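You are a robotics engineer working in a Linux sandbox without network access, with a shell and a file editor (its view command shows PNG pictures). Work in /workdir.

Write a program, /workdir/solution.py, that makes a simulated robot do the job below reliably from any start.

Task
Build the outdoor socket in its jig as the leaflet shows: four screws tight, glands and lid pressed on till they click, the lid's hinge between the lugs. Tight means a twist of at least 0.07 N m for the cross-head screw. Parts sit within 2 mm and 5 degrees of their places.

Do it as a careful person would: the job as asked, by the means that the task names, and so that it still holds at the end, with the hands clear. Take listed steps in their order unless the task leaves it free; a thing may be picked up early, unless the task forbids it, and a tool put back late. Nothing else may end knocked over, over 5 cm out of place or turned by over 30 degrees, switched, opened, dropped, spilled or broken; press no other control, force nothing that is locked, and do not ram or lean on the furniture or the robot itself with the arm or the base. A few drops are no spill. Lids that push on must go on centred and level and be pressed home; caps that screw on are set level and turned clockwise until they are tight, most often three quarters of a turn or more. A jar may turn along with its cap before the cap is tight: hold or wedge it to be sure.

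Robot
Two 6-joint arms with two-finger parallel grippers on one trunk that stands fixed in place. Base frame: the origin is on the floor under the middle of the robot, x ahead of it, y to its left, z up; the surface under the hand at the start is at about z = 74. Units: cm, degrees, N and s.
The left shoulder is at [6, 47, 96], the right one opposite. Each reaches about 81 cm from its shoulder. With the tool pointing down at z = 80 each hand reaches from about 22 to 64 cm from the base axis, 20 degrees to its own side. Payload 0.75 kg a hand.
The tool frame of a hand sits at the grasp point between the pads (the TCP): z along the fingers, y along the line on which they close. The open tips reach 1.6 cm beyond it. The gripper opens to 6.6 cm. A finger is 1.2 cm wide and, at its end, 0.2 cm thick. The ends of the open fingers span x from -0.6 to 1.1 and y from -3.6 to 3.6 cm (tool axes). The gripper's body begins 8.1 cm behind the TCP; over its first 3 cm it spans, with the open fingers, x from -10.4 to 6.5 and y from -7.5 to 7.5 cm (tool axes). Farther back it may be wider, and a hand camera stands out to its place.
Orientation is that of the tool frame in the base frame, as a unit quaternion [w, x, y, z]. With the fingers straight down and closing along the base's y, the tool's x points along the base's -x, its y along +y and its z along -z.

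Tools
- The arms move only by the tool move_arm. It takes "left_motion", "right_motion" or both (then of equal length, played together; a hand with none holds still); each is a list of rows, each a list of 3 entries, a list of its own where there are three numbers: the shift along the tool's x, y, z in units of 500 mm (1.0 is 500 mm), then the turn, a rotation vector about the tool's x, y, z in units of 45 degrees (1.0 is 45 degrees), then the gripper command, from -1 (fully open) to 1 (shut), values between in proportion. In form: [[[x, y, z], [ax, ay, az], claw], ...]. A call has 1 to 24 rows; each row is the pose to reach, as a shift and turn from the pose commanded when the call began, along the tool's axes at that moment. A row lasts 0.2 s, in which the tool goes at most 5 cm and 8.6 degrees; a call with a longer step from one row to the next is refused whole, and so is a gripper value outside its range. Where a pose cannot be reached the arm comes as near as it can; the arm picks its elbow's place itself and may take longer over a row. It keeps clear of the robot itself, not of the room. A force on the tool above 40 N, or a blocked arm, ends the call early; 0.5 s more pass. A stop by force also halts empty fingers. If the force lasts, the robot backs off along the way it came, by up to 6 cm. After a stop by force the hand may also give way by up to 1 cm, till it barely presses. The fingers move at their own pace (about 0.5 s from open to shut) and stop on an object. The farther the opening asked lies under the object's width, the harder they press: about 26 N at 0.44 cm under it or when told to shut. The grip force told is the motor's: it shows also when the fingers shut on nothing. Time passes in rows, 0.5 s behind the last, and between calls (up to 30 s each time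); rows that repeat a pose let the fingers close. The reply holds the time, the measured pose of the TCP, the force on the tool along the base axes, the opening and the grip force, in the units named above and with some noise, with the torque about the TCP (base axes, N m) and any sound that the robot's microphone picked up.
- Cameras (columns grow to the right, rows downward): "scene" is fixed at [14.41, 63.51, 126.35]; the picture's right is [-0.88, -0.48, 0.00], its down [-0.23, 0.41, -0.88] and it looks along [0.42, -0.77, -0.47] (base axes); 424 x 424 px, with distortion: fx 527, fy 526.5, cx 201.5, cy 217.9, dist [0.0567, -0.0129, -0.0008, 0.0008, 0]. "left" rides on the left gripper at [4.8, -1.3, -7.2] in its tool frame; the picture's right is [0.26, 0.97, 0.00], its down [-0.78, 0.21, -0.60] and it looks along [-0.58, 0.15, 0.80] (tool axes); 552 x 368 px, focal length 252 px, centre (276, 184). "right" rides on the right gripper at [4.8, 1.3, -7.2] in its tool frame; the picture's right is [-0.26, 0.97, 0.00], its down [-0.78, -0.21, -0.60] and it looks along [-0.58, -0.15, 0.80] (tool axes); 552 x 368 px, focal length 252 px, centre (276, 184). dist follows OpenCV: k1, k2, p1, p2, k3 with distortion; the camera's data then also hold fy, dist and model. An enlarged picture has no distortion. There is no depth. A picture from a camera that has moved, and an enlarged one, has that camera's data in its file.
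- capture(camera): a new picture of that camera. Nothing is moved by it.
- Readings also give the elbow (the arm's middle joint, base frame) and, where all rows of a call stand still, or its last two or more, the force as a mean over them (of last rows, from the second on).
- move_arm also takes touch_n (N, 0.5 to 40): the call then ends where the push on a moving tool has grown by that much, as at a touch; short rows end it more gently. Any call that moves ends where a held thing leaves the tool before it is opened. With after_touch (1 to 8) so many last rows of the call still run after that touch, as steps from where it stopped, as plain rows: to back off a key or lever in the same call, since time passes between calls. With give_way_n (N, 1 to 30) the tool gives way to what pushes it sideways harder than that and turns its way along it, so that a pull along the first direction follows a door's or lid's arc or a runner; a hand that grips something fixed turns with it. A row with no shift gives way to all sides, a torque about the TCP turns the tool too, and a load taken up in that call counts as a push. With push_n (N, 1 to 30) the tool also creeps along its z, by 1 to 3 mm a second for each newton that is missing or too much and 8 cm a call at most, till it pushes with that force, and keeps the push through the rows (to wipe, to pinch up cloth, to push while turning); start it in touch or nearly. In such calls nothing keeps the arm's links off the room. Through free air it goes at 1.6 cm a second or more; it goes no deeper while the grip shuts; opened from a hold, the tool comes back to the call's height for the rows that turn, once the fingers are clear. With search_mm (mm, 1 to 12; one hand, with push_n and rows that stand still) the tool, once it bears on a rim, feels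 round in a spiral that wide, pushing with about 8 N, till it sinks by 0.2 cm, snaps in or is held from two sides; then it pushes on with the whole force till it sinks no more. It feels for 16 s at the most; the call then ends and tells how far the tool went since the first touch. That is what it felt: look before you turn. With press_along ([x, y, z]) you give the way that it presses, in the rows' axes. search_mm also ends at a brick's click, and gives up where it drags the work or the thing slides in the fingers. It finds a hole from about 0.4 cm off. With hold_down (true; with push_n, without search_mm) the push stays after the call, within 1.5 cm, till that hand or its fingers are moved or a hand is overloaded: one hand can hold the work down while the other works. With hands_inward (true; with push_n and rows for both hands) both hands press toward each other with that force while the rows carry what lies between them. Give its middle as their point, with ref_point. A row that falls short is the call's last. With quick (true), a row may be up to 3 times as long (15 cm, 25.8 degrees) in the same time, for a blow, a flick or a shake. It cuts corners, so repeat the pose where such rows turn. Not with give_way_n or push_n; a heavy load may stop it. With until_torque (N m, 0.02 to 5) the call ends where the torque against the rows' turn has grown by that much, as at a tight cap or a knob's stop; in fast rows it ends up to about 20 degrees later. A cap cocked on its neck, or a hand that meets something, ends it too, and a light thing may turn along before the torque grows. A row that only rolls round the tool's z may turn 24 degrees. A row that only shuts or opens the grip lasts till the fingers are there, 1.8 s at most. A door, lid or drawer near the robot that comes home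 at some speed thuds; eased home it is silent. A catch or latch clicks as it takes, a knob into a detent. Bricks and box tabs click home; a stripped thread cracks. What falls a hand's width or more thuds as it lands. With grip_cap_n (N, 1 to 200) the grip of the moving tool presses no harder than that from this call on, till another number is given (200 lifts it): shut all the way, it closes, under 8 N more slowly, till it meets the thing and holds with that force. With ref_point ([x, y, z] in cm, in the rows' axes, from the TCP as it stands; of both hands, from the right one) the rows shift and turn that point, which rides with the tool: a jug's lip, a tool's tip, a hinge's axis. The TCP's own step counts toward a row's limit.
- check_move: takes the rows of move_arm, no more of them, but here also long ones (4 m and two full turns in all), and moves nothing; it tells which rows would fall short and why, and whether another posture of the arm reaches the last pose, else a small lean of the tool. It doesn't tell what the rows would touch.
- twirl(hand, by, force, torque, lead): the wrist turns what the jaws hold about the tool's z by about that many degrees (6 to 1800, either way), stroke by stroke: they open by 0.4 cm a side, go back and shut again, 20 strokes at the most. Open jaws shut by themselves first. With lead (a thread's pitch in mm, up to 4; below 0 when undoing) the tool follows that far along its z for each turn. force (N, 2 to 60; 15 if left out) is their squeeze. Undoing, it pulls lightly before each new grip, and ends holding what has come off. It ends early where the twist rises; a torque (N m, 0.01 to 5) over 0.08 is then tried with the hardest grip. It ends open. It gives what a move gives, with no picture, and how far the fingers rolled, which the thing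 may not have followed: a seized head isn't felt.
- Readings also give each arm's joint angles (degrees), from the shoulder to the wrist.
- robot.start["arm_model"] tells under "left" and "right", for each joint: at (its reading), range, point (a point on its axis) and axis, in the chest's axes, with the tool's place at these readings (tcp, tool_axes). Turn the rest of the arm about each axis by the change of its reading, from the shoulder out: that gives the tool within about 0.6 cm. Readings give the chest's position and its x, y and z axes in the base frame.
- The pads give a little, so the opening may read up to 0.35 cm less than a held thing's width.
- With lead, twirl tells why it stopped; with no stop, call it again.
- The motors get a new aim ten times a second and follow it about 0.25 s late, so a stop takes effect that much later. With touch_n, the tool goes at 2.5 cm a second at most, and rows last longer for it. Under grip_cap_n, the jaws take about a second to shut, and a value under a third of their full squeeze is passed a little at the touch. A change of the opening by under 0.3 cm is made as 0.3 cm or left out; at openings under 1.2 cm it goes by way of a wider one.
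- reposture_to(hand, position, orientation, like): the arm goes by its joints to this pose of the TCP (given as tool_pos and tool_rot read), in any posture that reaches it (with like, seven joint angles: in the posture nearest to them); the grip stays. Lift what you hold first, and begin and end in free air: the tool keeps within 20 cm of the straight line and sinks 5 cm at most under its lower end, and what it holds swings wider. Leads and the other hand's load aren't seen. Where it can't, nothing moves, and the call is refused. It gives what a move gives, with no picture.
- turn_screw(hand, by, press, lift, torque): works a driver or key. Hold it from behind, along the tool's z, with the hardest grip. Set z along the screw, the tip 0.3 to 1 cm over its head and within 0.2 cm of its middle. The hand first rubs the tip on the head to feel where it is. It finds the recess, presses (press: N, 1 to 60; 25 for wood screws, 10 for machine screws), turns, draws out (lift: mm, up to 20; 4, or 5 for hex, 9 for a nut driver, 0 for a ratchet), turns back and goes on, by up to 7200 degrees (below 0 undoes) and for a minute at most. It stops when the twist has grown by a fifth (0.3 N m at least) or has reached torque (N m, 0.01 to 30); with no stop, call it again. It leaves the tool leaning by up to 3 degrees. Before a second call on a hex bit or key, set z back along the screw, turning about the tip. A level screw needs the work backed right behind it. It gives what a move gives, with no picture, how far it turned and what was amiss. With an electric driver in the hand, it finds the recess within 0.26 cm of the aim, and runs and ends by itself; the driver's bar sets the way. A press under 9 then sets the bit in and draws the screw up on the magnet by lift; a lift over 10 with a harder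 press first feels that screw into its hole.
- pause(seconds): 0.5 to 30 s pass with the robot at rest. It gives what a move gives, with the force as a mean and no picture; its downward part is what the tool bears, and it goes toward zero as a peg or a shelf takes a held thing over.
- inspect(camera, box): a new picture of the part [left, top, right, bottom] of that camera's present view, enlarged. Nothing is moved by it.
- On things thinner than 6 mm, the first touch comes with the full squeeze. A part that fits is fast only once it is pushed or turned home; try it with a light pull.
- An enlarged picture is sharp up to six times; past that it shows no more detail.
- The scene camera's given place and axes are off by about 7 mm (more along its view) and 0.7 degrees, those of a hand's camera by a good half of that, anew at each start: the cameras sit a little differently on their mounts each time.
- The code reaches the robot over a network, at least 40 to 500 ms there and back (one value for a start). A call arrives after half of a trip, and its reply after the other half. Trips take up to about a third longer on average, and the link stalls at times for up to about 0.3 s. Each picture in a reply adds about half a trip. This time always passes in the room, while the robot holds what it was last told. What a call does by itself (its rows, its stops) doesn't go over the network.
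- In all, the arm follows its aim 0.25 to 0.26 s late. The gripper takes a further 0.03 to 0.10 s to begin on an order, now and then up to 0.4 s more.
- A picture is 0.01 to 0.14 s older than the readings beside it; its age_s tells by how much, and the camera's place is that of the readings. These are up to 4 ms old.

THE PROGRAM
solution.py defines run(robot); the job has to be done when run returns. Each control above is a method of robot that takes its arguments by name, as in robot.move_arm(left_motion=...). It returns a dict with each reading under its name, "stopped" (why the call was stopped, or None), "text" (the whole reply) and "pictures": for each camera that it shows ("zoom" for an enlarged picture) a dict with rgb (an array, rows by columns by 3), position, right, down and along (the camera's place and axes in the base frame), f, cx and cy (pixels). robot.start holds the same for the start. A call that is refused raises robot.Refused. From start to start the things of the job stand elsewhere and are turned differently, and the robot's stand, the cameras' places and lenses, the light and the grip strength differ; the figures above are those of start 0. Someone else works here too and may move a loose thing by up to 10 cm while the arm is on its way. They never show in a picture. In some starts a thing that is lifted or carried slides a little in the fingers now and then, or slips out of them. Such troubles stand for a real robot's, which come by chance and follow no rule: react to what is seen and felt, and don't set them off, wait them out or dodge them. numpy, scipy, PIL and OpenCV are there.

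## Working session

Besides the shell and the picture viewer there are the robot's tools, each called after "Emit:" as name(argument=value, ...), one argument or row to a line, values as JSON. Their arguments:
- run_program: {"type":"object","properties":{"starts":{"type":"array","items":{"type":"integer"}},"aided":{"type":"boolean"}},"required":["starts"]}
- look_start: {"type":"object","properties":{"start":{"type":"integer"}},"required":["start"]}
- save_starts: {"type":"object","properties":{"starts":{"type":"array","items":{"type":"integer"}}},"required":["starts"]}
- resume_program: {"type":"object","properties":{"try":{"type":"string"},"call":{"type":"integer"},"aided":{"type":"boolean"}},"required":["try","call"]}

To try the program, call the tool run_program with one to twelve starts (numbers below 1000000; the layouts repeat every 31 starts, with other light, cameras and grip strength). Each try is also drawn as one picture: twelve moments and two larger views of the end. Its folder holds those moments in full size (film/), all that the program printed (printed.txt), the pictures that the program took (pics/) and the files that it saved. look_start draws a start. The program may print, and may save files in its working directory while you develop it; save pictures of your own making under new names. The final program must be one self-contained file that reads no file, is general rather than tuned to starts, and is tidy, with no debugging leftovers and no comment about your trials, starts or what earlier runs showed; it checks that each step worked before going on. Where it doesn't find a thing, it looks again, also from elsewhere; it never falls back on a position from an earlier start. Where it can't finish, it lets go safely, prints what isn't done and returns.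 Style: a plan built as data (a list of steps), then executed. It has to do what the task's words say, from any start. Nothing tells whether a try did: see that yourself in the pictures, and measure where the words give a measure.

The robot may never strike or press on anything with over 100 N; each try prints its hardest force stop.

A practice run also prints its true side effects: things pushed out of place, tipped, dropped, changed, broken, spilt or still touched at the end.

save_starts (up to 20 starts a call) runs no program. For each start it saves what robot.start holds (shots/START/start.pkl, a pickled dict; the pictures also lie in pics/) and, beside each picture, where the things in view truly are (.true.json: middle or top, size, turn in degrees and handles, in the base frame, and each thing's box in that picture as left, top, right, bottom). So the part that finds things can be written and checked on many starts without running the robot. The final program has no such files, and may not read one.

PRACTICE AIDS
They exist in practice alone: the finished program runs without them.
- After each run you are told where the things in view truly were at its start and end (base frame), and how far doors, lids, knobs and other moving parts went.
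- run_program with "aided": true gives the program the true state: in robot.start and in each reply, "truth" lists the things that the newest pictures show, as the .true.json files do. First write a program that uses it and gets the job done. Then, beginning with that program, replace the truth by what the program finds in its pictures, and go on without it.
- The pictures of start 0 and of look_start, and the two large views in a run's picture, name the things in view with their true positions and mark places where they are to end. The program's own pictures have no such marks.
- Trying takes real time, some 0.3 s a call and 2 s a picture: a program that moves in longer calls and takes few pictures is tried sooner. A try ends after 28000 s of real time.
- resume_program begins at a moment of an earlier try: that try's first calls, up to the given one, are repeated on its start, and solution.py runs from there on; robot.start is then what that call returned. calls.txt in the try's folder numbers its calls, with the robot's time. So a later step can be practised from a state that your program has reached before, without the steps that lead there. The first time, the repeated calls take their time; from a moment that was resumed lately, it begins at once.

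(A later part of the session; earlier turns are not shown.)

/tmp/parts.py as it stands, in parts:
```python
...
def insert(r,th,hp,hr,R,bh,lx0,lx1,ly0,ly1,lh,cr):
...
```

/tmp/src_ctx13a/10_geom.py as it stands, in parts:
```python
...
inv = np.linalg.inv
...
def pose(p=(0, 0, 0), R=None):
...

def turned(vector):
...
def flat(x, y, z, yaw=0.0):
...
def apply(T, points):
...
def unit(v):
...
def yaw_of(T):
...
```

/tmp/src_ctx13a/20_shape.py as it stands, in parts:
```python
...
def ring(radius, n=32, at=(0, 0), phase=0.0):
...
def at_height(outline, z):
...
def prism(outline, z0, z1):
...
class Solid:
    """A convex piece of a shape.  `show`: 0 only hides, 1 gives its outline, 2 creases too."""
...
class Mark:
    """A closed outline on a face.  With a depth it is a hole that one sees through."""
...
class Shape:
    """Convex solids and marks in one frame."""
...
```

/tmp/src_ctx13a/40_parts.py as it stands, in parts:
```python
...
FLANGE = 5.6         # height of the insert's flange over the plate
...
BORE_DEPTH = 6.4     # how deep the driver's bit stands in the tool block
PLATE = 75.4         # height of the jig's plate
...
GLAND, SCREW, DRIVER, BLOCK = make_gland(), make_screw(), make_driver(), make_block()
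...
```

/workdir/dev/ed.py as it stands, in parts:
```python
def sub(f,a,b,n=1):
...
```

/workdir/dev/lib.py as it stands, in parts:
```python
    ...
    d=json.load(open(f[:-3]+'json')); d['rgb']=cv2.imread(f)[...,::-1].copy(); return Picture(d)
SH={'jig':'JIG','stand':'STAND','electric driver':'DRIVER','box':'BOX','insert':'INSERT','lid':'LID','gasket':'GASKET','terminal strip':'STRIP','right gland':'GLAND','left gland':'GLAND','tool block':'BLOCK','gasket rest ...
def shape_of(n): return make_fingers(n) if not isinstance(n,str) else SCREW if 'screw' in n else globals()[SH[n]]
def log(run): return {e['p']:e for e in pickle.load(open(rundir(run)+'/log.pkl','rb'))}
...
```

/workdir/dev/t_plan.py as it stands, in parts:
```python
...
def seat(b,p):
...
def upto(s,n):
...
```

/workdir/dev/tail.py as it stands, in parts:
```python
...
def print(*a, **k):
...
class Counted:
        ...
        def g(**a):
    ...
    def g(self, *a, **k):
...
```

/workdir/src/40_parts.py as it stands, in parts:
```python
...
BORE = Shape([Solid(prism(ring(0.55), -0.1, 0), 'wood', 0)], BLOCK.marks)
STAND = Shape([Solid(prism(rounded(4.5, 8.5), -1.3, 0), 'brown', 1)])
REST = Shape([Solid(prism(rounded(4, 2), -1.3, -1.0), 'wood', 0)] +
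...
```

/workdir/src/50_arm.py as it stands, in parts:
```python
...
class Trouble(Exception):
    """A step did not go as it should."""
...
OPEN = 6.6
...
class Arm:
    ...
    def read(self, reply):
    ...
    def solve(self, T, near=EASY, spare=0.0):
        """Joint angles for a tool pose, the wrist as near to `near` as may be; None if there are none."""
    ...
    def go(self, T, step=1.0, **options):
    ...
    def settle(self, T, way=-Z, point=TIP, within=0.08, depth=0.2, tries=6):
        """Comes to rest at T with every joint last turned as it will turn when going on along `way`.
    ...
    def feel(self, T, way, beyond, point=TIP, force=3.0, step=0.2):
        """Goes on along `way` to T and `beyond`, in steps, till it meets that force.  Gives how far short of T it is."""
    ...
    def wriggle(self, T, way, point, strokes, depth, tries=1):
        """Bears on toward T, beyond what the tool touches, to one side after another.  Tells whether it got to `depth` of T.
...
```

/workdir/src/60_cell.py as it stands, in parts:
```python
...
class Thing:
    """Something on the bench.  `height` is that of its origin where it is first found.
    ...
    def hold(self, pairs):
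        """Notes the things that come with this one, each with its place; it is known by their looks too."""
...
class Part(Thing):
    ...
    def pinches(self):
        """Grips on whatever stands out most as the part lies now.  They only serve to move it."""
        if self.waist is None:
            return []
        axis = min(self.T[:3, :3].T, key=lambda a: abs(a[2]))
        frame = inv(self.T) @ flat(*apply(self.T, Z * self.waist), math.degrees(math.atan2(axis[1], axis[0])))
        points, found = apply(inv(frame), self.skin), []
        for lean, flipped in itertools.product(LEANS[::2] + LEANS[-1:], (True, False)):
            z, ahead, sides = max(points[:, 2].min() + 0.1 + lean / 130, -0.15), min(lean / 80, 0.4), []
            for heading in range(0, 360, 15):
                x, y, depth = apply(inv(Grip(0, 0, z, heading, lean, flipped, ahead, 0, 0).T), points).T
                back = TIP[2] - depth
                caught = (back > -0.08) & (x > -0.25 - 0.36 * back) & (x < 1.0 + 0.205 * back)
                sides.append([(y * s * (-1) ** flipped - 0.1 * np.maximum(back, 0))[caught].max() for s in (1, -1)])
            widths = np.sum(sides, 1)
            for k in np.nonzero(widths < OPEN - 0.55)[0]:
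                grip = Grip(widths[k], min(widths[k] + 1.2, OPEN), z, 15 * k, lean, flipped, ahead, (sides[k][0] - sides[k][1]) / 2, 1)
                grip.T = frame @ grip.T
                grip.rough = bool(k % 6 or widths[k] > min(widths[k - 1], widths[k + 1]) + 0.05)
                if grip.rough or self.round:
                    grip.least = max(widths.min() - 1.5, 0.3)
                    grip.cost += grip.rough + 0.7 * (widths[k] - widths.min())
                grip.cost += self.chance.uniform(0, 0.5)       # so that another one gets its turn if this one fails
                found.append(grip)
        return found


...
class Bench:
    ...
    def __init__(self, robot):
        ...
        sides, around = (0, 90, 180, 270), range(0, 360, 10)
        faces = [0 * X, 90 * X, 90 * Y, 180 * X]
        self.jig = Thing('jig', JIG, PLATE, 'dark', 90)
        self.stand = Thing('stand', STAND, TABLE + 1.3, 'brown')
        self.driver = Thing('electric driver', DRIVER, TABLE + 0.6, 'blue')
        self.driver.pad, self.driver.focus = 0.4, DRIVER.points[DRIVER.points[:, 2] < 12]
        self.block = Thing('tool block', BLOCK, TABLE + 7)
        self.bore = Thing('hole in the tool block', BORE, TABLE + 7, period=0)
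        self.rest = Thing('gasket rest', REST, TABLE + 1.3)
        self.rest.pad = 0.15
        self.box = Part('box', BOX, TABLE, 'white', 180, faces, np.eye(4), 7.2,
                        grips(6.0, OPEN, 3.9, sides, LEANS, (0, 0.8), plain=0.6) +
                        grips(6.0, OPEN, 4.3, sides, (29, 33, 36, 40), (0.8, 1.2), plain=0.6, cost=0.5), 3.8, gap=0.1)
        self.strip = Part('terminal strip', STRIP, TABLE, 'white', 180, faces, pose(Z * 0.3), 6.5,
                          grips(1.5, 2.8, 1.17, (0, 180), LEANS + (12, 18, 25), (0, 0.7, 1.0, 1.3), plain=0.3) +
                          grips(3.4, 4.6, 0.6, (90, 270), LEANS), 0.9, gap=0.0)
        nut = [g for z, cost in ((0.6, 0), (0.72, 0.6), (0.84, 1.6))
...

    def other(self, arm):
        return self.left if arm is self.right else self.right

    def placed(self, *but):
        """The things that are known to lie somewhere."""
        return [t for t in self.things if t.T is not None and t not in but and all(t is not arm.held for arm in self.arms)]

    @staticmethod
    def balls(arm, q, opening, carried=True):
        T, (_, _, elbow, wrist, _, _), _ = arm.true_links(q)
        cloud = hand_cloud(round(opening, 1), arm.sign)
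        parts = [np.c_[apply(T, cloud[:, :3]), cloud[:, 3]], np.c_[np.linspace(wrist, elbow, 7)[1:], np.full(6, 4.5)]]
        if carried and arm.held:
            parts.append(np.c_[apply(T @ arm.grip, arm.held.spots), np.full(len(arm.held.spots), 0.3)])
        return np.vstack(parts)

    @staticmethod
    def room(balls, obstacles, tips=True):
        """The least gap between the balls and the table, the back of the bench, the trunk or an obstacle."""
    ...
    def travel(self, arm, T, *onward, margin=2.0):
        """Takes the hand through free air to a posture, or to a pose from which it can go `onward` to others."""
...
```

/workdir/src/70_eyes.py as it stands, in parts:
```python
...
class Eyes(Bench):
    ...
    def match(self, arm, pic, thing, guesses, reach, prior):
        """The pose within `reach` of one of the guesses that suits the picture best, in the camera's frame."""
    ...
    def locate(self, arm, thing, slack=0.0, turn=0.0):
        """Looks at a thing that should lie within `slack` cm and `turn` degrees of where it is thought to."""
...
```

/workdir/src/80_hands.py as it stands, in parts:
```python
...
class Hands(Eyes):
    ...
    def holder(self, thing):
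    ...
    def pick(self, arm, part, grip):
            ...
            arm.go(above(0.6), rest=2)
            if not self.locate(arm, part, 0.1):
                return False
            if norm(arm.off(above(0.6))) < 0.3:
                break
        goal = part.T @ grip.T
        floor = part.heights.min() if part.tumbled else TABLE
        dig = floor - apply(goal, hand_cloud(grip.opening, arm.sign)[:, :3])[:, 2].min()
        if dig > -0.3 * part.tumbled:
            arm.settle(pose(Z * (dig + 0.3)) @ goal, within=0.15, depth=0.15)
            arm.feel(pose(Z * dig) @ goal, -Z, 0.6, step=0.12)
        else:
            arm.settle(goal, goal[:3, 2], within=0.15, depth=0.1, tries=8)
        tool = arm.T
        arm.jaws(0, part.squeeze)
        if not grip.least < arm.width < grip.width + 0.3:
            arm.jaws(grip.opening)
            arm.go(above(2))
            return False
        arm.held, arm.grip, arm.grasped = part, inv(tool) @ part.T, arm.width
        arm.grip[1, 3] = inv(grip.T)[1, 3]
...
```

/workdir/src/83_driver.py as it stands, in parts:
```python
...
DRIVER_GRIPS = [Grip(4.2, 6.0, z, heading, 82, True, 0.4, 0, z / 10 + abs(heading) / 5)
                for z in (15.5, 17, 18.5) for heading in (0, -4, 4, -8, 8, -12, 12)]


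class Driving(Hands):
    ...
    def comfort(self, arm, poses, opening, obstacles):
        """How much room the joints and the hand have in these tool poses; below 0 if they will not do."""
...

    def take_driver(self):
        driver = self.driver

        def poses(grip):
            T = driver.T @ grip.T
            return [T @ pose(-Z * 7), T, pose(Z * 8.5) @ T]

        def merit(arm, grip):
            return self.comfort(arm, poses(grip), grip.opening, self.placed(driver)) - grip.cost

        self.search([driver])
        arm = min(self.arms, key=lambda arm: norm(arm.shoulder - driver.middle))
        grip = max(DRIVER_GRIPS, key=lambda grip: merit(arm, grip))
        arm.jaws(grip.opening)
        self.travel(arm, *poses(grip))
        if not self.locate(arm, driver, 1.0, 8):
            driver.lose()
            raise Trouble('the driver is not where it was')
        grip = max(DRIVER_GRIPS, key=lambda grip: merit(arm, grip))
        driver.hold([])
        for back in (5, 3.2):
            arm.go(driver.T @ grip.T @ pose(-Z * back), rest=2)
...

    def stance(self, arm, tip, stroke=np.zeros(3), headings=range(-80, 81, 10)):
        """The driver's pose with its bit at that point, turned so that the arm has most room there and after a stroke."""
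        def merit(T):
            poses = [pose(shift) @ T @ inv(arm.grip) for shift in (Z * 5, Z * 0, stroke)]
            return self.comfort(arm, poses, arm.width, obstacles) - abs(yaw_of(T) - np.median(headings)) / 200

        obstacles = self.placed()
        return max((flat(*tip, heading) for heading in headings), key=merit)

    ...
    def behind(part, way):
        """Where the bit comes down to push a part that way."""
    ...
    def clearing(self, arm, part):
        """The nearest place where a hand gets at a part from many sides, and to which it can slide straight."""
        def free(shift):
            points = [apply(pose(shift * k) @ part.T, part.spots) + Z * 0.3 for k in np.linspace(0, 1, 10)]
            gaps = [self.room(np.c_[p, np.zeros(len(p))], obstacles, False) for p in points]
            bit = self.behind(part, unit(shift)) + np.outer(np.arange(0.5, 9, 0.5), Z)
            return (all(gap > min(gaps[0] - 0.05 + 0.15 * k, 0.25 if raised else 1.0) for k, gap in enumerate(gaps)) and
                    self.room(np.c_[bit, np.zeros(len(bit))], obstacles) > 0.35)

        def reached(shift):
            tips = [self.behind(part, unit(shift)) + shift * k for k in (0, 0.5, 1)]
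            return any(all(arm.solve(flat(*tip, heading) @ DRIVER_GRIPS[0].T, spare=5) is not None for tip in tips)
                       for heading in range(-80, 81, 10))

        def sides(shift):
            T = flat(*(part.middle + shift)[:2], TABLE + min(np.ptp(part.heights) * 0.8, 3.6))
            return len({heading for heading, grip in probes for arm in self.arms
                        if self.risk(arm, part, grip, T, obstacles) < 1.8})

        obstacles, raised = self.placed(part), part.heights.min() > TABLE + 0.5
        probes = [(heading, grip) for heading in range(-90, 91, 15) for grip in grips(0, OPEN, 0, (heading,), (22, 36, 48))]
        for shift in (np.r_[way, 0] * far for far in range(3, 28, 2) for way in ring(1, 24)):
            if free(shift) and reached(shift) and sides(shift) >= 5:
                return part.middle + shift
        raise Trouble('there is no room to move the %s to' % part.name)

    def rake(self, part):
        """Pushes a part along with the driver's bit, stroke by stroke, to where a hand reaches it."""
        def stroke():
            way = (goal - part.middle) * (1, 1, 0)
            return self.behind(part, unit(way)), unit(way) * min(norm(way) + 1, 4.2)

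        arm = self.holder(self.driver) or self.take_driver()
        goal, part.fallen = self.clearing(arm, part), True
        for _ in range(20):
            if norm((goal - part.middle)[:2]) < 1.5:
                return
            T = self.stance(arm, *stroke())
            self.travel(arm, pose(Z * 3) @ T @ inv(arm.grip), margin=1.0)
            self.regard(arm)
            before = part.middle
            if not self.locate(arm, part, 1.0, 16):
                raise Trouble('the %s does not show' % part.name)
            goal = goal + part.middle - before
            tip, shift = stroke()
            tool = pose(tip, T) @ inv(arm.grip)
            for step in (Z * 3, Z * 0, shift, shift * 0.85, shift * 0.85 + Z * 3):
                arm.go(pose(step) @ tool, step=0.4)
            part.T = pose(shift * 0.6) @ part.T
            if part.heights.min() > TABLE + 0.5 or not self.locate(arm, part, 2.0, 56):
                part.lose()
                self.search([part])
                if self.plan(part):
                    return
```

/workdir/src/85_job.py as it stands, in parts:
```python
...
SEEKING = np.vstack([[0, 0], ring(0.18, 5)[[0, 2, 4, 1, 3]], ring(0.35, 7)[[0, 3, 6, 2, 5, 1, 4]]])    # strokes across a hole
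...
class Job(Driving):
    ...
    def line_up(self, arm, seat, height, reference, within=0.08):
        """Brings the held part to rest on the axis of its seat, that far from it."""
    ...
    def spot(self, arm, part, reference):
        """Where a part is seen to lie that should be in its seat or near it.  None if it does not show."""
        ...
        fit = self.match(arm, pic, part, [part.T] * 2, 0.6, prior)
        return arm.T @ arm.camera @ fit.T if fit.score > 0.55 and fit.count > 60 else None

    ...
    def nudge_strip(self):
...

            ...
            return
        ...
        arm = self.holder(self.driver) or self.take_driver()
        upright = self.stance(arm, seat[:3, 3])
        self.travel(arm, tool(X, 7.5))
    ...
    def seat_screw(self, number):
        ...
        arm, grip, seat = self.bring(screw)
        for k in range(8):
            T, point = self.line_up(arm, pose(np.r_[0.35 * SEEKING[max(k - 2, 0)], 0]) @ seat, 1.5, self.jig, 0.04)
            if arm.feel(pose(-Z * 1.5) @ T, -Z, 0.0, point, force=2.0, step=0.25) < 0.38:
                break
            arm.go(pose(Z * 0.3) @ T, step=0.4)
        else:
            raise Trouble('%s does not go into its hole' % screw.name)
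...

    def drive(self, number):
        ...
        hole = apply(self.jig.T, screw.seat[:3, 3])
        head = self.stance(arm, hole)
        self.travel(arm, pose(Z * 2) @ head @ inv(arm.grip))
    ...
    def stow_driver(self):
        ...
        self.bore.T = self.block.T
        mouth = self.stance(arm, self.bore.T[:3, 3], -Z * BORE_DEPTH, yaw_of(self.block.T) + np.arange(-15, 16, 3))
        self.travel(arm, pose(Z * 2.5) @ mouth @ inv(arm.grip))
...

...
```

```bash
cd /workdir && awk '/^STEP 11/,/^STEP 12/' runs/059_start27/dev.txt | grep -v -E "chi" | cut -c1-150 | grep -v "sees screw 2" | awk '/feel/{l=$0;next} {if(l)print l; l=""; print}' | head -60; awk '/^STEP 17/,/^STEP 18/' runs/059_start12/dev.txt | grep -v -E "chi" | cut -c1-150
```

```text
STEP 11 stand screw 2 in its hole
[879] plan ('screw 2', (False,), 'right', 22, array([-0. , -0. , -0.4]), 'n', array([52.78, -6.57]), -45, array([ 0.1 ,  0.36, -0.93]), True)
[880] jaws (1.6, 1.55)
  [885 p222] r sees stand 0.79 n409 reach 1.3 d [ 0.15  0.12 -0.01] [-0.1 -0.2 -0.5]
[890] settle (array([0.07, 0.06, 0.01]), array([-0.04, -0.1 , -0.13]))
[892] jaws (0, 0.82)
[894] pick (True, 0.82, array([ 0.01,  0.07, -0.04, -5.  ,  6.68,  0.14]))
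  doubt 0.09
  doubt 0.09
  doubt 0.09
  doubt 0.09
  [898 p227] r sees jig 0.58 n1226 reach 0.3 d [ 0.05 -0.01 -0.02] [ 0.7 -0.4  0.2]
  line up [-0.13 -0.31  0.45] [-1.7  1.  -0.6]
[904] settle (array([-0.17, -0.02, -0.11]), array([0.15, 0.12, 0.22]))
  [906 p229] r sees jig 0.59 n1168 reach 0.2 d [0.02 0.04 0.03] [ 0.4 -0.2  0.1]
  line up [-0.16 -0.05 -0.14] [-0.4 -0.4  0.2]
[912] settle (array([-0.08,  0.06, -0.  ]), array([-0.03,  0.04,  0.22]))
  [914 p231] r sees jig 0.59 n1172 reach 0.1 d [ 0.01 -0.02  0.01] [ 0.2 -0.1 -0.1]
  line up [-0.06  0.08 -0.01] [-0.3 -0.4  0.3]
[916] settle (array([0.02, 0.03, 0.  ]), array([ 0.1 , -0.21,  0.08]))
  [918 p233] r sees jig 0.59 n1155 reach 0.1 d [0.01 0.04 0.02] [ 0.3 -0.1  0. ]
  line up [ 0.03  0.02 -0.02] [-0.  -0.4  0.1]
   feel left -0.02 short 0.51 [0.16 0.08 0.51] [-1.  -0.5  3.3]
  [927 p235] r sees jig 0.60 n1180 reach 0.1 d [-0.02  0.01 -0.06] [ 0.1  0.3 -0.2]
  line up [0.02 0.03 0.29] [ 0.2 -1.1 -0. ]
[931] settle (array([-0.02,  0.02,  0.08]), array([-0.1 ,  0.16, -0.08]))
  [933 p237] r sees jig 0.60 n1227 reach 0.1 d [0.04 0.   0.06] [ 0.3  0.  -0. ]
  line up [-0.05  0.03  0.03] [-0.2 -0.3 -0. ]
   feel left 0.78 short 1.16 [0.01 0.34 1.16] [-0.2 -0.   2.2]
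  [939 p239] r sees jig 0.62 n1204 reach 0.1 d [-0.03  0.04 -0.05] [0. 0. 0.]
  line up [0.14 0.11 0.49] [ 0.1 -0.8 -0.2]
[945] settle (array([-0.01, -0.05, -0.07]), array([-0.09,  0.05, -0.08]))
  [947 p241] r sees jig 0.60 n1236 reach 0.1 d [ 0.05 -0.01  0.04] [ 0.2 -0.  -0.1]
  line up [-0.04 -0.04 -0.1 ] [-0.2 -0.4  0. ]
   feel left 0.90 short 1.15 [-0.24  0.19  1.15] [-1.4 -1.   2.6]
  [952 p243] r sees jig 0.63 n1230 reach 0.1 d [-0.08  0.01 -0.09] [-0.   0.1  0.1]
  line up [0.18 0.08 0.53] [-0.1 -0.3 -0. ]
[958] settle (array([ 0.07, -0.02,  0.17]), array([ 0.17, -0.06, -0.14]))
  [960 p245] r sees jig 0.61 n1245 reach 0.1 d [0.08 0.02 0.06] [ 0.1 -0.1 -0.1]
  line up [ 0.01 -0.03  0.1 ] [ 0.  -0.3  0. ]
   feel left 1.10 short 1.17 [-0.13 -0.14  1.17] [-3.4 -3.3  2.5]
  [965 p247] r sees jig 0.63 n1261 reach 0.1 d [-0.02  0.02 -0.05] [0. 0. 0.]
  line up [0.15 0.03 0.35] [ 0.2  0.1 -0.1]
[971] settle (array([0.02, 0.04, 0.14]), array([ 0.05, -0.32, -0.14]))
  [973 p249] r sees jig 0.62 n1274 reach 0.1 d [ 0.03 -0.    0.06] [ 0.1 -0.1 -0.1]
  line up [0.02 0.05 0.08] [ 0.  -0.5 -0. ]
   feel left 0.83 short 1.15 [-0.05  0.03  1.15] [-1.6 -1.   2.9]
  [979 p251] r sees jig 0.61 n1270 reach 0.1 d [-0.03  0.02 -0.05] [ 0.1 -0.   0. ]
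  line up [-0.09  0.02  0.12] [-0.3  0.  -0. ]
[983] settle (array([ 0.03, -0.02, -0.13]), array([-0.13,  0.16,  0.01]))
  [985 p253] r sees jig 0.62 n1258 reach 0.1 d [0.04 0.01 0.08] [ 0.1 -0.  -0. ]
  line up [-0.   -0.03 -0.2 ] [-0.3  0.   0.1]
   feel left 0.80 short 1.01 [0.09 0.03 1.01] [ 0.2 -0.   2.5]
  [990 p255] r sees jig 0.57 n1270 reach 0.1 d [-0.02  0.01 -0.1 ] [ 0.4  0.1 -0.1]
  line up [-0.01 -0.01  0.1 ] [0.2 0.1 0. ]
   feel left 1.10 short 1.27 [ 0.21 -0.01  1.27] [-0.1 -0.4  2.9]
  [995 p257] r sees jig 0.57 n1333 reach 0.1 d [-0.02 -0.03  0.01] [0.1 0.1 0. ]
  line up [0.1  0.14 0.46] [-0.  -0.3 -0.2]
[1001] settle (array([-0.13,  0.12,  0.03]), array([-0.04, -0.03,  0.19]))
  [1003 p259] r sees jig 0.55 n1327 reach 0.1 d [0.01 0.04 0.07] [ 0.3 -0.1 -0.1]
STEP 17 drive screw 3 tight
  [746 p206] r sees jig 0.72 n755 reach 0.3 d [-0.05 -0.01 -0.1 ] [ 0.2  0.  -0.3]
  [747 p207] r sees screw 3 0.76 n98 reach 0.4 d [ 0.06  0.02 -0.02] [ 0.  -0.1 -0. ]
  [748 p208] r sees electric driver 0.86 n491 reach 0.2 d [0.03 0.01 0.01] [ 0.  -0.2  0. ]
  [749 p209] r sees jig 0.72 n773 reach 0.3 d [-0.   -0.03 -0.07] [ 0.1 -0.  -0.1]
  line up [-0.17  0.1   1.64] [-0.1 -0.3  0.4]
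[751] settle (array([-0.  , -0.01,  0.05]), array([-0.18, -0.04, -0.21]))
  [752 p210] r sees electric driver 0.84 n487 reach 0.2 d [ 0.03  0.01 -0.01] [ 0.1 -0.1 -0. ]
  [753 p211] r sees jig 0.75 n735 reach 0.2 d [ 0.06  0.06 -0.  ] [ 0.2 -0.2  0.1]
  line up [-0.01 -0.08  0.02] [-0.2 -0.  -0.3]
[759] settle (array([-0.04,  0.07,  0.11]), array([ 0.03, -0.21,  0.18]))
   feel left -0.20 short 0.01 [0.03 0.07 0.01] [ 0.1 -0.3  0.7]
   feel left -0.40 short 0.01 [0.01 0.07 0.01] [ 0.3 -1.3  2.2]
  [763]  heard: click
   drive [ 0.   -0.37 -0.61] [-0.04 -0.35 10.51]
TROUBLE in 17 drive screw 3 tight : screw 3 did not run in tight
  [769 p212] r sees jig 0.72 n791 reach 0.2 d [-0.06 -0.03 -0.04] [ 0.2 -0.  -0.2]
  [770 p213] r sees screw 3 0.76 n99 reach 0.4 d [-0.14 -0.09 -0.09] [0.1 0.  0. ]
  [771 p214] r sees electric driver 0.87 n480 reach 0.2 d [ 0.47  0.01 -0.06] [-0.  -1.5  0.5]
  [772 p215] r sees jig 0.74 n832 reach 0.3 d [-0.   -0.01 -0.05] [ 0.2 -0.1  0. ]
  line up [ 0.5  -0.08  1.34] [-0.5 -1.5  0.4]
[773] settle (array([ 0.06, -0.05, -0.04]), array([0.13, 0.09, 0.06]))
  [774 p216] r sees electric driver 0.86 n483 reach 0.2 d [ 0.09  0.03 -0.04] [ 0.1 -0.4 -0. ]
  [775 p217] r sees jig 0.73 n728 reach 0.2 d [0.03 0.08 0.01] [ 0.3 -0.1  0. ]
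  line up [ 0.1  -0.04 -0.11] [ 0.1 -0.2 -0. ]
[781] settle (array([-0.04, -0.1 , -0.2 ]), array([-0.13,  0.02,  0.04]))
   feel left -0.50 short -0.48 [ 0.04 -0.14 -0.48] [-0.5  0.2  1.3]
   feel left -0.70 short -0.50 [ 0.05 -0.14 -0.5 ] [-2.  -1.   3.5]
  [784]  heard: click
   drive [-0.07  0.1  -0.74] [ 0.38 -1.38  9.87]
CPU 4
MARK s18 call 787 clock 1317.3
STEP 18 put the driver back
```

```bash
cd /workdir && export OMP_NUM_THREADS=1 OPENBLAS_NUM_THREADS=1 && grep -E "sees screw 2" runs/059_start27/dev.txt | head -12 | cut -c1-150; cat dev/vv.py | head -30; python3 dev/vv.py 4 1 059_start27:223 059_start27:225 059_start27:226 059_start27:232 059_start27:234 059_start27:233 059_start27:226r 059_start27:234r
```

```text
  [886 p223] r sees screw 2 0.49 n141 reach 0.6 d [ 0.04 -0.02  0.05] [ 0.2  0.4 -0.1]
  [888 p224] r sees screw 2 0.53 n164 reach 0.3 d [-0.02  0.01 -0.01] [-0.   0.1 -0. ]
  [894 p225] r sees screw 2 0.95 n220 reach 0.3 d [ 0.    0.09 -0.03] [-4.4  7.  -0. ]
  [897 p226] r sees screw 2 0.94 n217 reach 0.2 d [ 0.01 -0.   -0.01] [-0.3  0.2  0. ]
  [905 p228] r sees screw 2 0.94 n219 reach 0.2 d [-0.  0.  0.] [-0.4 -0.6  0. ]
  [913 p230] r sees screw 2 0.94 n221 reach 0.2 d [-0.   -0.01  0.  ] [-0.2 -0.4  0. ]
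  [917 p232] r sees screw 2 0.90 n219 reach 0.2 d [ 0.  0. -0.] [-0.1 -0.2  0. ]
  [926 p234] r sees screw 2 0.95 n221 reach 0.2 d [ 0.  0. -0.] [ 0.1 -0.9  0.1]
  [932 p236] r sees screw 2 0.96 n222 reach 0.2 d [-0. -0.  0.] [-0.1 -0.4  0.1]
  [938 p238] r sees screw 2 0.84 n222 reach 0.2 d [ 0.01  0.02 -0.01] [-0.1 -0.6  0. ]
  [946 p240] r sees screw 2 0.96 n224 reach 0.2 d [-0.01 -0.01  0.01] [-0.1 -0.4  0.1]
  [951 p242] r sees screw 2 0.92 n225 reach 0.2 d [ 0.  0. -0.] [-0.2 -0.2  0.1]
# usage: vv.py ncol scale RUN:p[r] ...
import sys; sys.path.insert(0,'/workdir/dev')
from lib import *
ims=[]; k=float(sys.argv[2])
for a in sys.argv[3:]:
    run,q=a.split(':'); run=run.replace('_','_start') if 'start' not in run else run
    L=log(run); p=int(q.rstrip('r')); pic=zoom(run,p); im=pic.rgb.copy()
    if not q.endswith('r') and p in L:
        o=ob(run,p); O=Outline(pic,look_of(L[p]),o[1],o[2],4.0)
        if len(O.P):
            u,n,off,w=O.search(pic,o[1],3); g=(w*np.exp(-.5*(off/1.2)**2)).max(1)
            for c,v,sg in zip(u,g,O.signed):
                x,y=np.round(c).astype(int); im[max(y,0):y+2,max(x,0):x+2]=((0,255,0) if sg else (0,255,255)) if v>.3 else ((255,0,0) if sg else (255,0,255))
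    if k!=1: im=cv2.resize(im,None,fx=k,fy=k,interpolation=cv2.INTER_AREA if k<1 else cv2.INTER_CUBIC)
    cv2.putText(im,a,(2,12),0,.45,(255,255,0),1); ims.append(im)
save('/tmp/a.png',mont(ims,int(sys.argv[1])))
```

View /tmp/a.png

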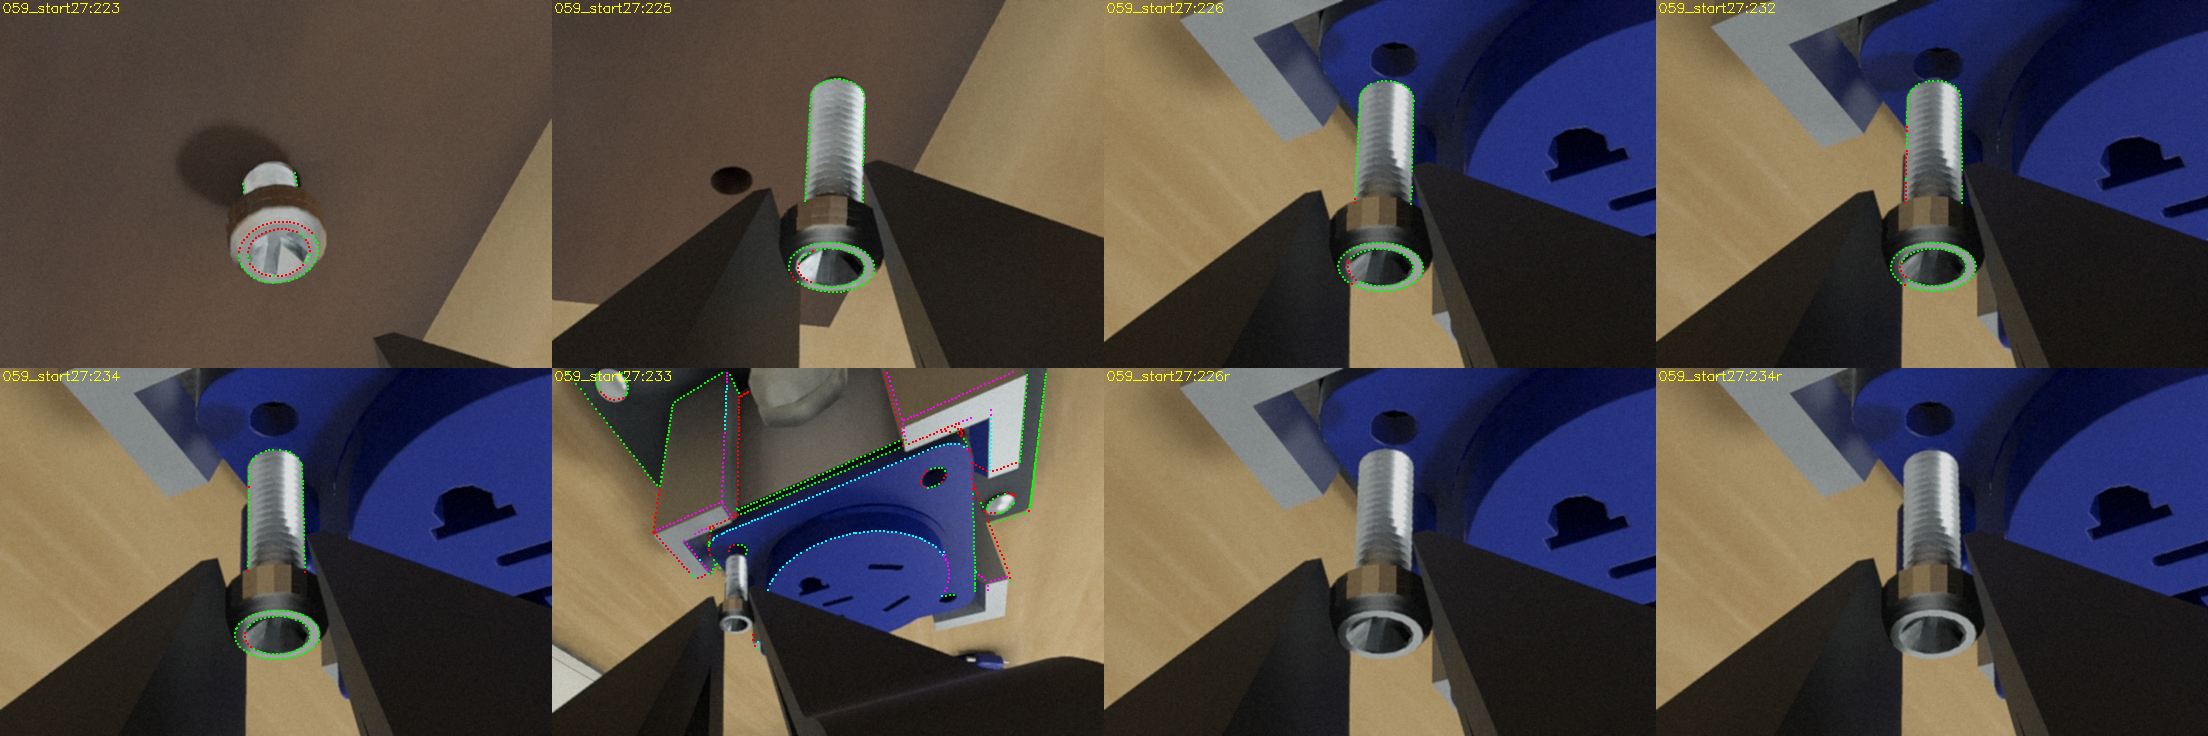

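```bash
cd /workdir && export OMP_NUM_THREADS=1 OPENBLAS_NUM_THREADS=1 && python3 - <<'EOF'
import re,glob
for f in sorted(glob.glob('/workdir/runs/05[789]_*/dev.txt')):
    t=open(f).read(); out=[]
    for m in re.finditer(r'STEP \d+ stand screw (\d).*?(?=\nSTEP|\Z)',t,re.S):
        L=m[0].split('\n'); ends=[L[i].split()[4] for i in range(len(L)-1) if 'feel left' in L[i] and 'feel left' not in L[i+1]]
        out.append(','.join(e[:4] for e in ends))
    mis=[l.split('[')[1].split()[:2]+[l.split()[-1]] for l in t.split('\n') if re.match(r'  misfit (box|gasket|insert)',l)]
    if out: print(f.split('/')[-2],' | '.join(out),'    ',' '.join('(%s %s %s'%tuple(m) for m in mis))
EOF
```

```text
057_start10 0.22 | -0.0 | 0.05 | 1.14,1.14,-0.0      (-0.01 -0.06 -0.19] (0. -0.01 0.15] (0.05 0.01 0.16]
057_start8 0.40,0.34 | 0.01 | 0.51,-0.0 | 0.47,-0.0      (-0.03 -0.01 -0.07] (0.04 0.03 -0.22] (-0. 0.03 -0.08]
058_start15 -0.0 | -0.0 | 1.07,1.08,-0.1 | -0.0      (0. 0.06 ] (-0.03 -0.02 0.02] (-0.01 -0.05 0.18]
058_start19 0.44,1.10,0.48,0.28 | 1.10,0.51,0.51,1.13,-0.0,-0.0 | -0.0 | 0.04      (0.03 -0.03 0.16] (0. 0.02 0.05] (0.02 0.06 0.33]
058_start22 1.07,1.06,-0.0 | -0.0 | 0.56,1.18,0.76,0.16 | -0.0      (0. -0.05 -0.13] (0. 0.01 -0.05] (-0. -0.06 0.17]
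058_start24 1.07,1.12,0.69,1.14,1.17,0.73,0.15 | 0.06 | 0.53,1.25,0.25 | 0.66,0.11      (-0.01 -0.09 0.02] (0.04 0.01 0.32] (0.02 -0.03 -0.36]
058_start30 0.53,-0.0 | -0.0 | -0.0 | -0.0      (0.05 -0.03 -0.42] (-0. -0.03 0.19] (0. -0.02 ]
059_start12 -0.0 | -0.0 | 1.23,1.16,1.23,0.12 | 1.18,0.66,0.07      (0.06 -0.04 0.03] (0.05 0.04 -0.07] (0. -0.05 -0.17]
059_start19 0.06 | -0.0 | -0.0 | -0.0      (0.05 0. -0.02] (0.01 0.05 0.18] (-0.01 -0.02 0.15]
059_start27 0.45,0.00 | 0.51,1.16,1.15,1.17,1.15,1.01,1.27,0.53,-0.0 | 0.38 | 1.23,0.75,1.21,-0.0      (0.02 0.01 -0.03] (0.04 0.05 0.03] (-0.03 -0.03 -0.01]
059_start9 0.47,1.18,0.04 | 0.52,0.52,1.15,1.18,-0.0 | -0.0,1.09,1.10,1.14,1.11,1.12,-0.0 | 0.47,-0.0      (-0.05 -0.02 -0.02] (-0.02 -0.03 0.04] (0.02 -0.01 -0.06]
```

```bash
cd /workdir && export OMP_NUM_THREADS=1 OPENBLAS_NUM_THREADS=1 && cat > /tmp/ed3.py <<'EOF'
import sys; sys.path.insert(0,'/workdir/dev')
from ed import sub
D='src/83_driver.py'
s=open(D).read()
a=s.index('    def stance('); b=s.index('    @staticmethod\n    def behind')
s=s[:a]+'''    def stance(self, arm, tip, stroke=np.zeros(3), headings=range(-80, 81, 10), tilts=(0,)):
        """The driver's pose with its bit at that point in which the arm has most room, also after a stroke; and that room."""
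        def rated(heading, tilt):
            T = flat(*tip, heading) @ turned(Y * tilt)
            poses = [pose(shift) @ T @ inv(arm.grip) for shift in (Z * 3, Z * 0, stroke)]
            return T, self.comfort(arm, poses, arm.width, obstacles) - abs(heading - np.median(headings)) / 400 - abs(tilt) / 100

        obstacles = self.placed()
        return max(itertools.starmap(rated, itertools.product(headings, tilts)), key=lambda way: way[1])

'''+s[b:]
open(D,'w').write(s)
sub(D,'''            tips = [self.behind(part, unit(shift)) + shift * k for k in (0, 0.5, 1)]
            return any(all(arm.solve(flat(*tip, heading) @ DRIVER_GRIPS[0].T, spare=5) is not None for tip in tips)
                       for heading in range(-80, 81, 10))
''','''            tips = [self.behind(part, unit(shift)) + shift * k for k in (0, 1, 0.5)]
            return all(self.stance(arm, tip, unit(shift) * 2, tilts=RAKE_TILTS)[1] > 0.3 for tip in tips)
''')
sub(D,"if free(shift) and reached(shift) and sides(shift) >= 5:","if free(shift) and sides(shift) >= 5 and reached(shift):")
sub(D,'''            T = self.stance(arm, *stroke())
            self.travel(arm, pose(Z * 3) @ T @ inv(arm.grip), margin=1.0)
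''','''            T, comfort = self.stance(arm, *stroke(), tilts=RAKE_TILTS)
            if comfort < -0.2:
                raise Trouble('the driver does not get behind the ' + part.name)
            self.travel(arm, pose(Z * 3) @ T @ inv(arm.grip), T @ inv(arm.grip), margin=1.0)
''')
sub(D,'''                for z in (15.5, 17, 18.5) for heading in (0, -4, 4, -8, 8, -12, 12)]
''','''                for z in (15.5, 17, 18.5) for heading in (0, -4, 4, -8, 8, -12, 12)]
RAKE_TILTS = (0, 15, -15)
''')
sub(D,"    def take_driver(self):\n","    def take_driver(self, height=0.0):\n        \"\"\"Takes the driver out of its block, holding it at least so far from its tip.\"\"\"\n")
sub(D,"        grip = max(DRIVER_GRIPS, key=lambda grip: merit(arm, grip))\n        arm.jaws","        ways = [grip for grip in DRIVER_GRIPS if grip.T[2, 3] > height]\n        grip = max(ways, key=lambda grip: merit(arm, grip))\n        arm.jaws")
sub(D,"        grip = max(DRIVER_GRIPS, key=lambda grip: merit(arm, grip))\n        driver.hold","        grip = max(ways, key=lambda grip: merit(arm, grip))\n        driver.hold")
sub(D,"arm = self.holder(self.driver) or self.take_driver()","arm = self.holder(self.driver) or self.take_driver(18)")
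J='src/85_job.py'
sub(J,"upright = self.stance(arm, seat[:3, 3])","upright, _ = self.stance(arm, seat[:3, 3])")
sub(J,"head = self.stance(arm, hole)","head, _ = self.stance(arm, hole)")
sub(J,"mouth = self.stance(","mouth, _ = self.stance(")
sub(J,'''        for k in range(8):
            T, point = self.line_up(arm, pose(np.r_[0.35 * SEEKING[max(k - 2, 0)], 0]) @ seat, 1.5, self.jig, 0.04)
            if arm.feel(pose(-Z * 1.5) @ T, -Z, 0.0, point, force=2.0, step=0.25) < 0.38:
                break
            arm.go(pose(Z * 0.3) @ T, step=0.4)
''','''        self.hole.T = pose(seat[:3, 3] - Z * 0.8)
        self.locate(arm, self.jig)
        self.locate(arm, self.hole, 0.15)
        for k in range(10):
            aim = self.hole.T[:3, 3] + np.r_[0.35 * SEEKING[max(k - 2, 0)], 0.8]
            above, point = self.line_up(arm, pose(aim, seat), 1.5, self.hole, 0.04)
            T = pose(-Z * 1.5) @ above
            short = arm.feel(T, -Z, 0.0, point, force=2.0, step=0.25)
            if short < 0.38 or short < 0.9 and arm.wriggle(T, -Z, point, at_height(0.8 * SEEKING[:6], 0), 0.3, 2):
                break
            arm.go(pose(Z * 0.3) @ above, step=0.4)
''')
sub(J,"if fit.score > 0.55 and fit.count > 60 else None","if fit.score > (0.55 if part.period else 0.4) and fit.count > 60 else None")
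sub('src/40_parts.py','''STAND = Shape(''','''SCREW_HOLE = Shape([Solid(prism(ring(0.24), -0.1, 0), 'blue', 0)], [Mark(ring(0.24, 24), 0, 'blue', inside=False)])
STAND = Shape(''')
sub('src/60_cell.py','''        self.rest = Thing(''','''        self.hole = Thing('screw hole', SCREW_HOLE, PLATE + FLANGE, period=0)
        self.rest = Thing(''')
sub('src/60_cell.py','widths < OPEN - 0.55','widths < OPEN - 0.22')
sub('src/60_cell.py','''                grip.cost += self.chance''','''                grip.cost += 4 * max(widths[k] - 6, 0) + self.chance''')
sub('src/60_cell.py','''self.chance.uniform(0, 0.5)       # so that''','''self.chance.uniform(0, 0.5)    # so that''')
sub('src/80_hands.py','''        if dig > -0.3 * part.tumbled:
            arm.settle(pose(Z * (dig + 0.3)) @ goal, within=0.15, depth=0.15)
''','''        within = min(0.15, (grip.opening - grip.width) / 4)
        if dig > -0.3 * part.tumbled:
            arm.settle(pose(Z * (dig + 0.3)) @ goal, within=within, depth=0.15)
''')
sub('src/80_hands.py','''arm.settle(goal, goal[:3, 2], within=0.15, depth=0.1, tries=8)''','''if within < 0.12:
                arm.settle(above(0.3), goal[:3, 2], within=within)
            arm.settle(goal, goal[:3, 2], within=0.15, depth=0.1, tries=8)''')
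sub('dev/lib.py',"'tool block':'BLOCK',","'tool block':'BLOCK','hole in the tool block':'BORE',")
sub('dev/lib.py',"SCREW if 'screw' in n","SCREW_HOLE if n=='screw hole' else SCREW if 'screw' in n")
EOF
python3 /tmp/ed3.py && cat > dev/t_drv.py <<'EOF'
import sys; sys.path.insert(0,'/workdir/dev')
from t_plan import *
for s in map(int,sys.argv[1:]):
    b=upto(s,10); arm=b.right; d=b.driver
    poses=lambda g:[d.T@g.T@pose(-Z*7),d.T@g.T,pose(Z*8.5)@d.T@g.T]
    cs=[b.comfort(arm,poses(g),g.opening,b.placed(d)) for g in DRIVER_GRIPS]
    k=int(np.argmax([c-g.cost for c,g in zip(cs,DRIVER_GRIPS)])); g=DRIVER_GRIPS[k]
    out='%2d drv %s yaw %4.0f take %.1f (z%.1f k%d) high %.1f'%(s,d.T[:2,3].round(0),yaw_of(d.T),cs[k],g.T[2,3],k%7,max(cs[14:]))
    arm.held,arm.grip,arm.width=d,inv(g.T),4.2; d.hold([])
    for sc in b.screws:
        T,c=b.stance(arm,apply(b.jig.T,sc.seat[:3,3])); out+=' | %3.0f %.1f'%(yaw_of(T),c)
    T,c=b.stance(arm,b.block.T[:3,3],-Z*BORE_DEPTH,yaw_of(b.block.T)+np.arange(-15,16,3)); out+=' | stow %.0f %.1f'%(yaw_of(T),c)
    print(out,flush=True)
EOF
python3 dev/t_drv.py $(seq 0 30)
```

```text
 0 drv [ 60. -20.] yaw   -7 take 2.8 (z15.4 k0) high 2.9 |   0 3.0 |   0 3.0 |   0 3.0 |   0 3.0 | stow -7 3.0
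 1 drv [ 60. -21.] yaw   -3 take 2.7 (z15.4 k0) high 3.0 |   0 3.0 |   0 3.0 |   0 3.0 |   0 3.0 | stow -3 3.0
 2 drv [ 61. -18.] yaw  -14 take 2.8 (z18.4 k0) high 2.8 |   0 3.0 |   0 3.0 |   0 3.0 |   0 3.0 | stow -2 2.9
 3 drv [ 65. -31.] yaw   -3 take 2.1 (z15.4 k0) high 2.9 |   0 3.0 |   0 3.0 |   0 3.0 |   0 3.0 | stow -3 3.0
 4 drv [ 60. -19.] yaw    2 take 2.5 (z15.4 k0) high 2.8 |   0 3.0 |   0 3.0 |   0 3.0 |   0 3.0 | stow 2 3.0
 5 drv [ 60. -24.] yaw    1 take 1.9 (z15.4 k0) high 2.8 |   0 3.0 |   0 3.0 |   0 3.0 |   0 3.0 | stow 1 3.0
 6 drv [ 65. -25.] yaw  -30 take 2.9 (z18.4 k0) high 2.9 |   0 3.0 |   0 3.0 |   0 3.0 |   0 3.0 | stow -30 3.0
 7 drv [ 60. -25.] yaw   22 take 0.9 (z15.4 k3) high 1.3 |   0 3.0 |   0 3.0 |   0 3.0 |   0 3.0 | stow 7 2.9
 8 drv [ 64. -22.] yaw   14 take 2.3 (z15.4 k1) high 2.7 |   0 3.0 |   0 3.0 |   0 3.0 |   0 3.0 | stow 11 2.6
 9 drv [ 58. -33.] yaw    2 take 0.6 (z15.4 k0) high 1.2 |   0 3.0 | -10 3.0 |   0 3.0 | -10 3.0 | stow -13 2.3
10 drv [ 61. -21.] yaw   -6 take 2.8 (z16.9 k0) high 3.0 |   0 3.0 |   0 3.0 |   0 3.0 |   0 3.0 | stow -6 3.0
11 drv [ 62. -28.] yaw    0 take 1.9 (z15.4 k0) high 2.7 |   0 3.0 |   0 3.0 |   0 3.0 |   0 3.0 | stow 0 3.0
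12 drv [ 60. -22.] yaw   -6 take 2.7 (z15.4 k0) high 3.0 |   0 3.0 |   0 3.0 |   0 3.0 |   0 3.0 | stow -6 3.0
13 drv [ 61. -19.] yaw    0 take 2.7 (z15.4 k0) high 3.0 |   0 3.0 |   0 3.0 |   0 3.0 |   0 3.0 | stow 0 3.0
14 drv [ 62. -20.] yaw    1 take 2.7 (z15.4 k0) high 3.0 |   0 3.0 |   0 3.0 |   0 3.0 |   0 3.0 | stow 1 3.0
15 drv [ 58. -29.] yaw    1 take 1.1 (z15.4 k0) high 1.8 |   0 3.0 | -10 3.0 |   0 3.0 | -10 3.0 | stow -5 2.4
16 drv [ 59. -23.] yaw   12 take 1.4 (z15.4 k0) high 2.0 |   0 3.0 |   0 3.0 |   0 3.0 |   0 3.0 | stow 0 3.0
17 drv [ 63. -25.] yaw  -20 take 2.7 (z15.4 k0) high 2.9 |   0 3.0 |   0 3.0 |   0 3.0 |   0 3.0 | stow -20 3.0
18 drv [ 60. -21.] yaw    2 take 2.4 (z15.4 k0) high 3.0 |   0 3.0 |   0 3.0 |   0 3.0 |   0 3.0 | stow 2 3.0
19 drv [ 60. -22.] yaw    4 take 2.1 (z15.4 k0) high 2.9 |   0 3.0 |   0 3.0 |   0 3.0 |   0 3.0 | stow 4 3.0
20 drv [ 61. -24.] yaw    0 take 2.2 (z15.4 k0) high 3.0 |   0 3.0 |   0 3.0 |   0 3.0 |   0 3.0 | stow 0 3.0
21 drv [ 58. -20.] yaw    3 take 2.1 (z15.4 k0) high 2.8 |   0 3.0 |   0 3.0 |   0 3.0 |   0 3.0 | stow 3 3.0
22 drv [ 60. -20.] yaw   -9 take 2.7 (z15.4 k0) high 2.9 |   0 3.0 |   0 3.0 |   0 3.0 |   0 3.0 | stow -9 3.0
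23 drv [ 59. -20.] yaw   12 take 1.7 (z15.4 k0) high 2.4 |   0 3.0 |   0 3.0 |   0 3.0 |   0 3.0 | stow 9 3.0
24 drv [ 58. -21.] yaw   -1 take 2.2 (z15.4 k0) high 2.8 |   0 3.0 |   0 3.0 |   0 3.0 |   0 3.0 | stow -1 3.0
25 drv [ 62. -26.] yaw   -1 take 2.2 (z15.4 k0) high 3.0 |   0 3.0 |   0 3.0 |   0 3.0 |   0 3.0 | stow -1 3.0
26 drv [ 60. -24.] yaw    6 take 1.7 (z15.4 k0) high 2.4 |   0 3.0 |   0 3.0 |   0 3.0 |   0 3.0 | stow 0 3.0
27 drv [ 59. -21.] yaw   16 take 1.5 (z15.4 k0) high 2.0 |   0 3.0 |   0 3.0 |   0 3.0 |   0 3.0 | stow 7 3.0
28 drv [ 66. -23.] yaw   -3 take 2.8 (z15.4 k0) high 3.0 |   0 3.0 |   0 3.0 |   0 3.0 |   0 3.0 | stow -3 3.0
29 drv [ 60. -26.] yaw   20 take 1.2 (z15.4 k3) high 1.4 |   0 3.0 |   0 3.0 |   0 3.0 |   0 3.0 | stow 5 3.0
30 drv [ 61. -31.] yaw    2 take 1.3 (z15.4 k0) high 1.9 |   0 3.0 | -10 3.0 |   0 3.0 | -10 3.0 | stow -13 3.0
```

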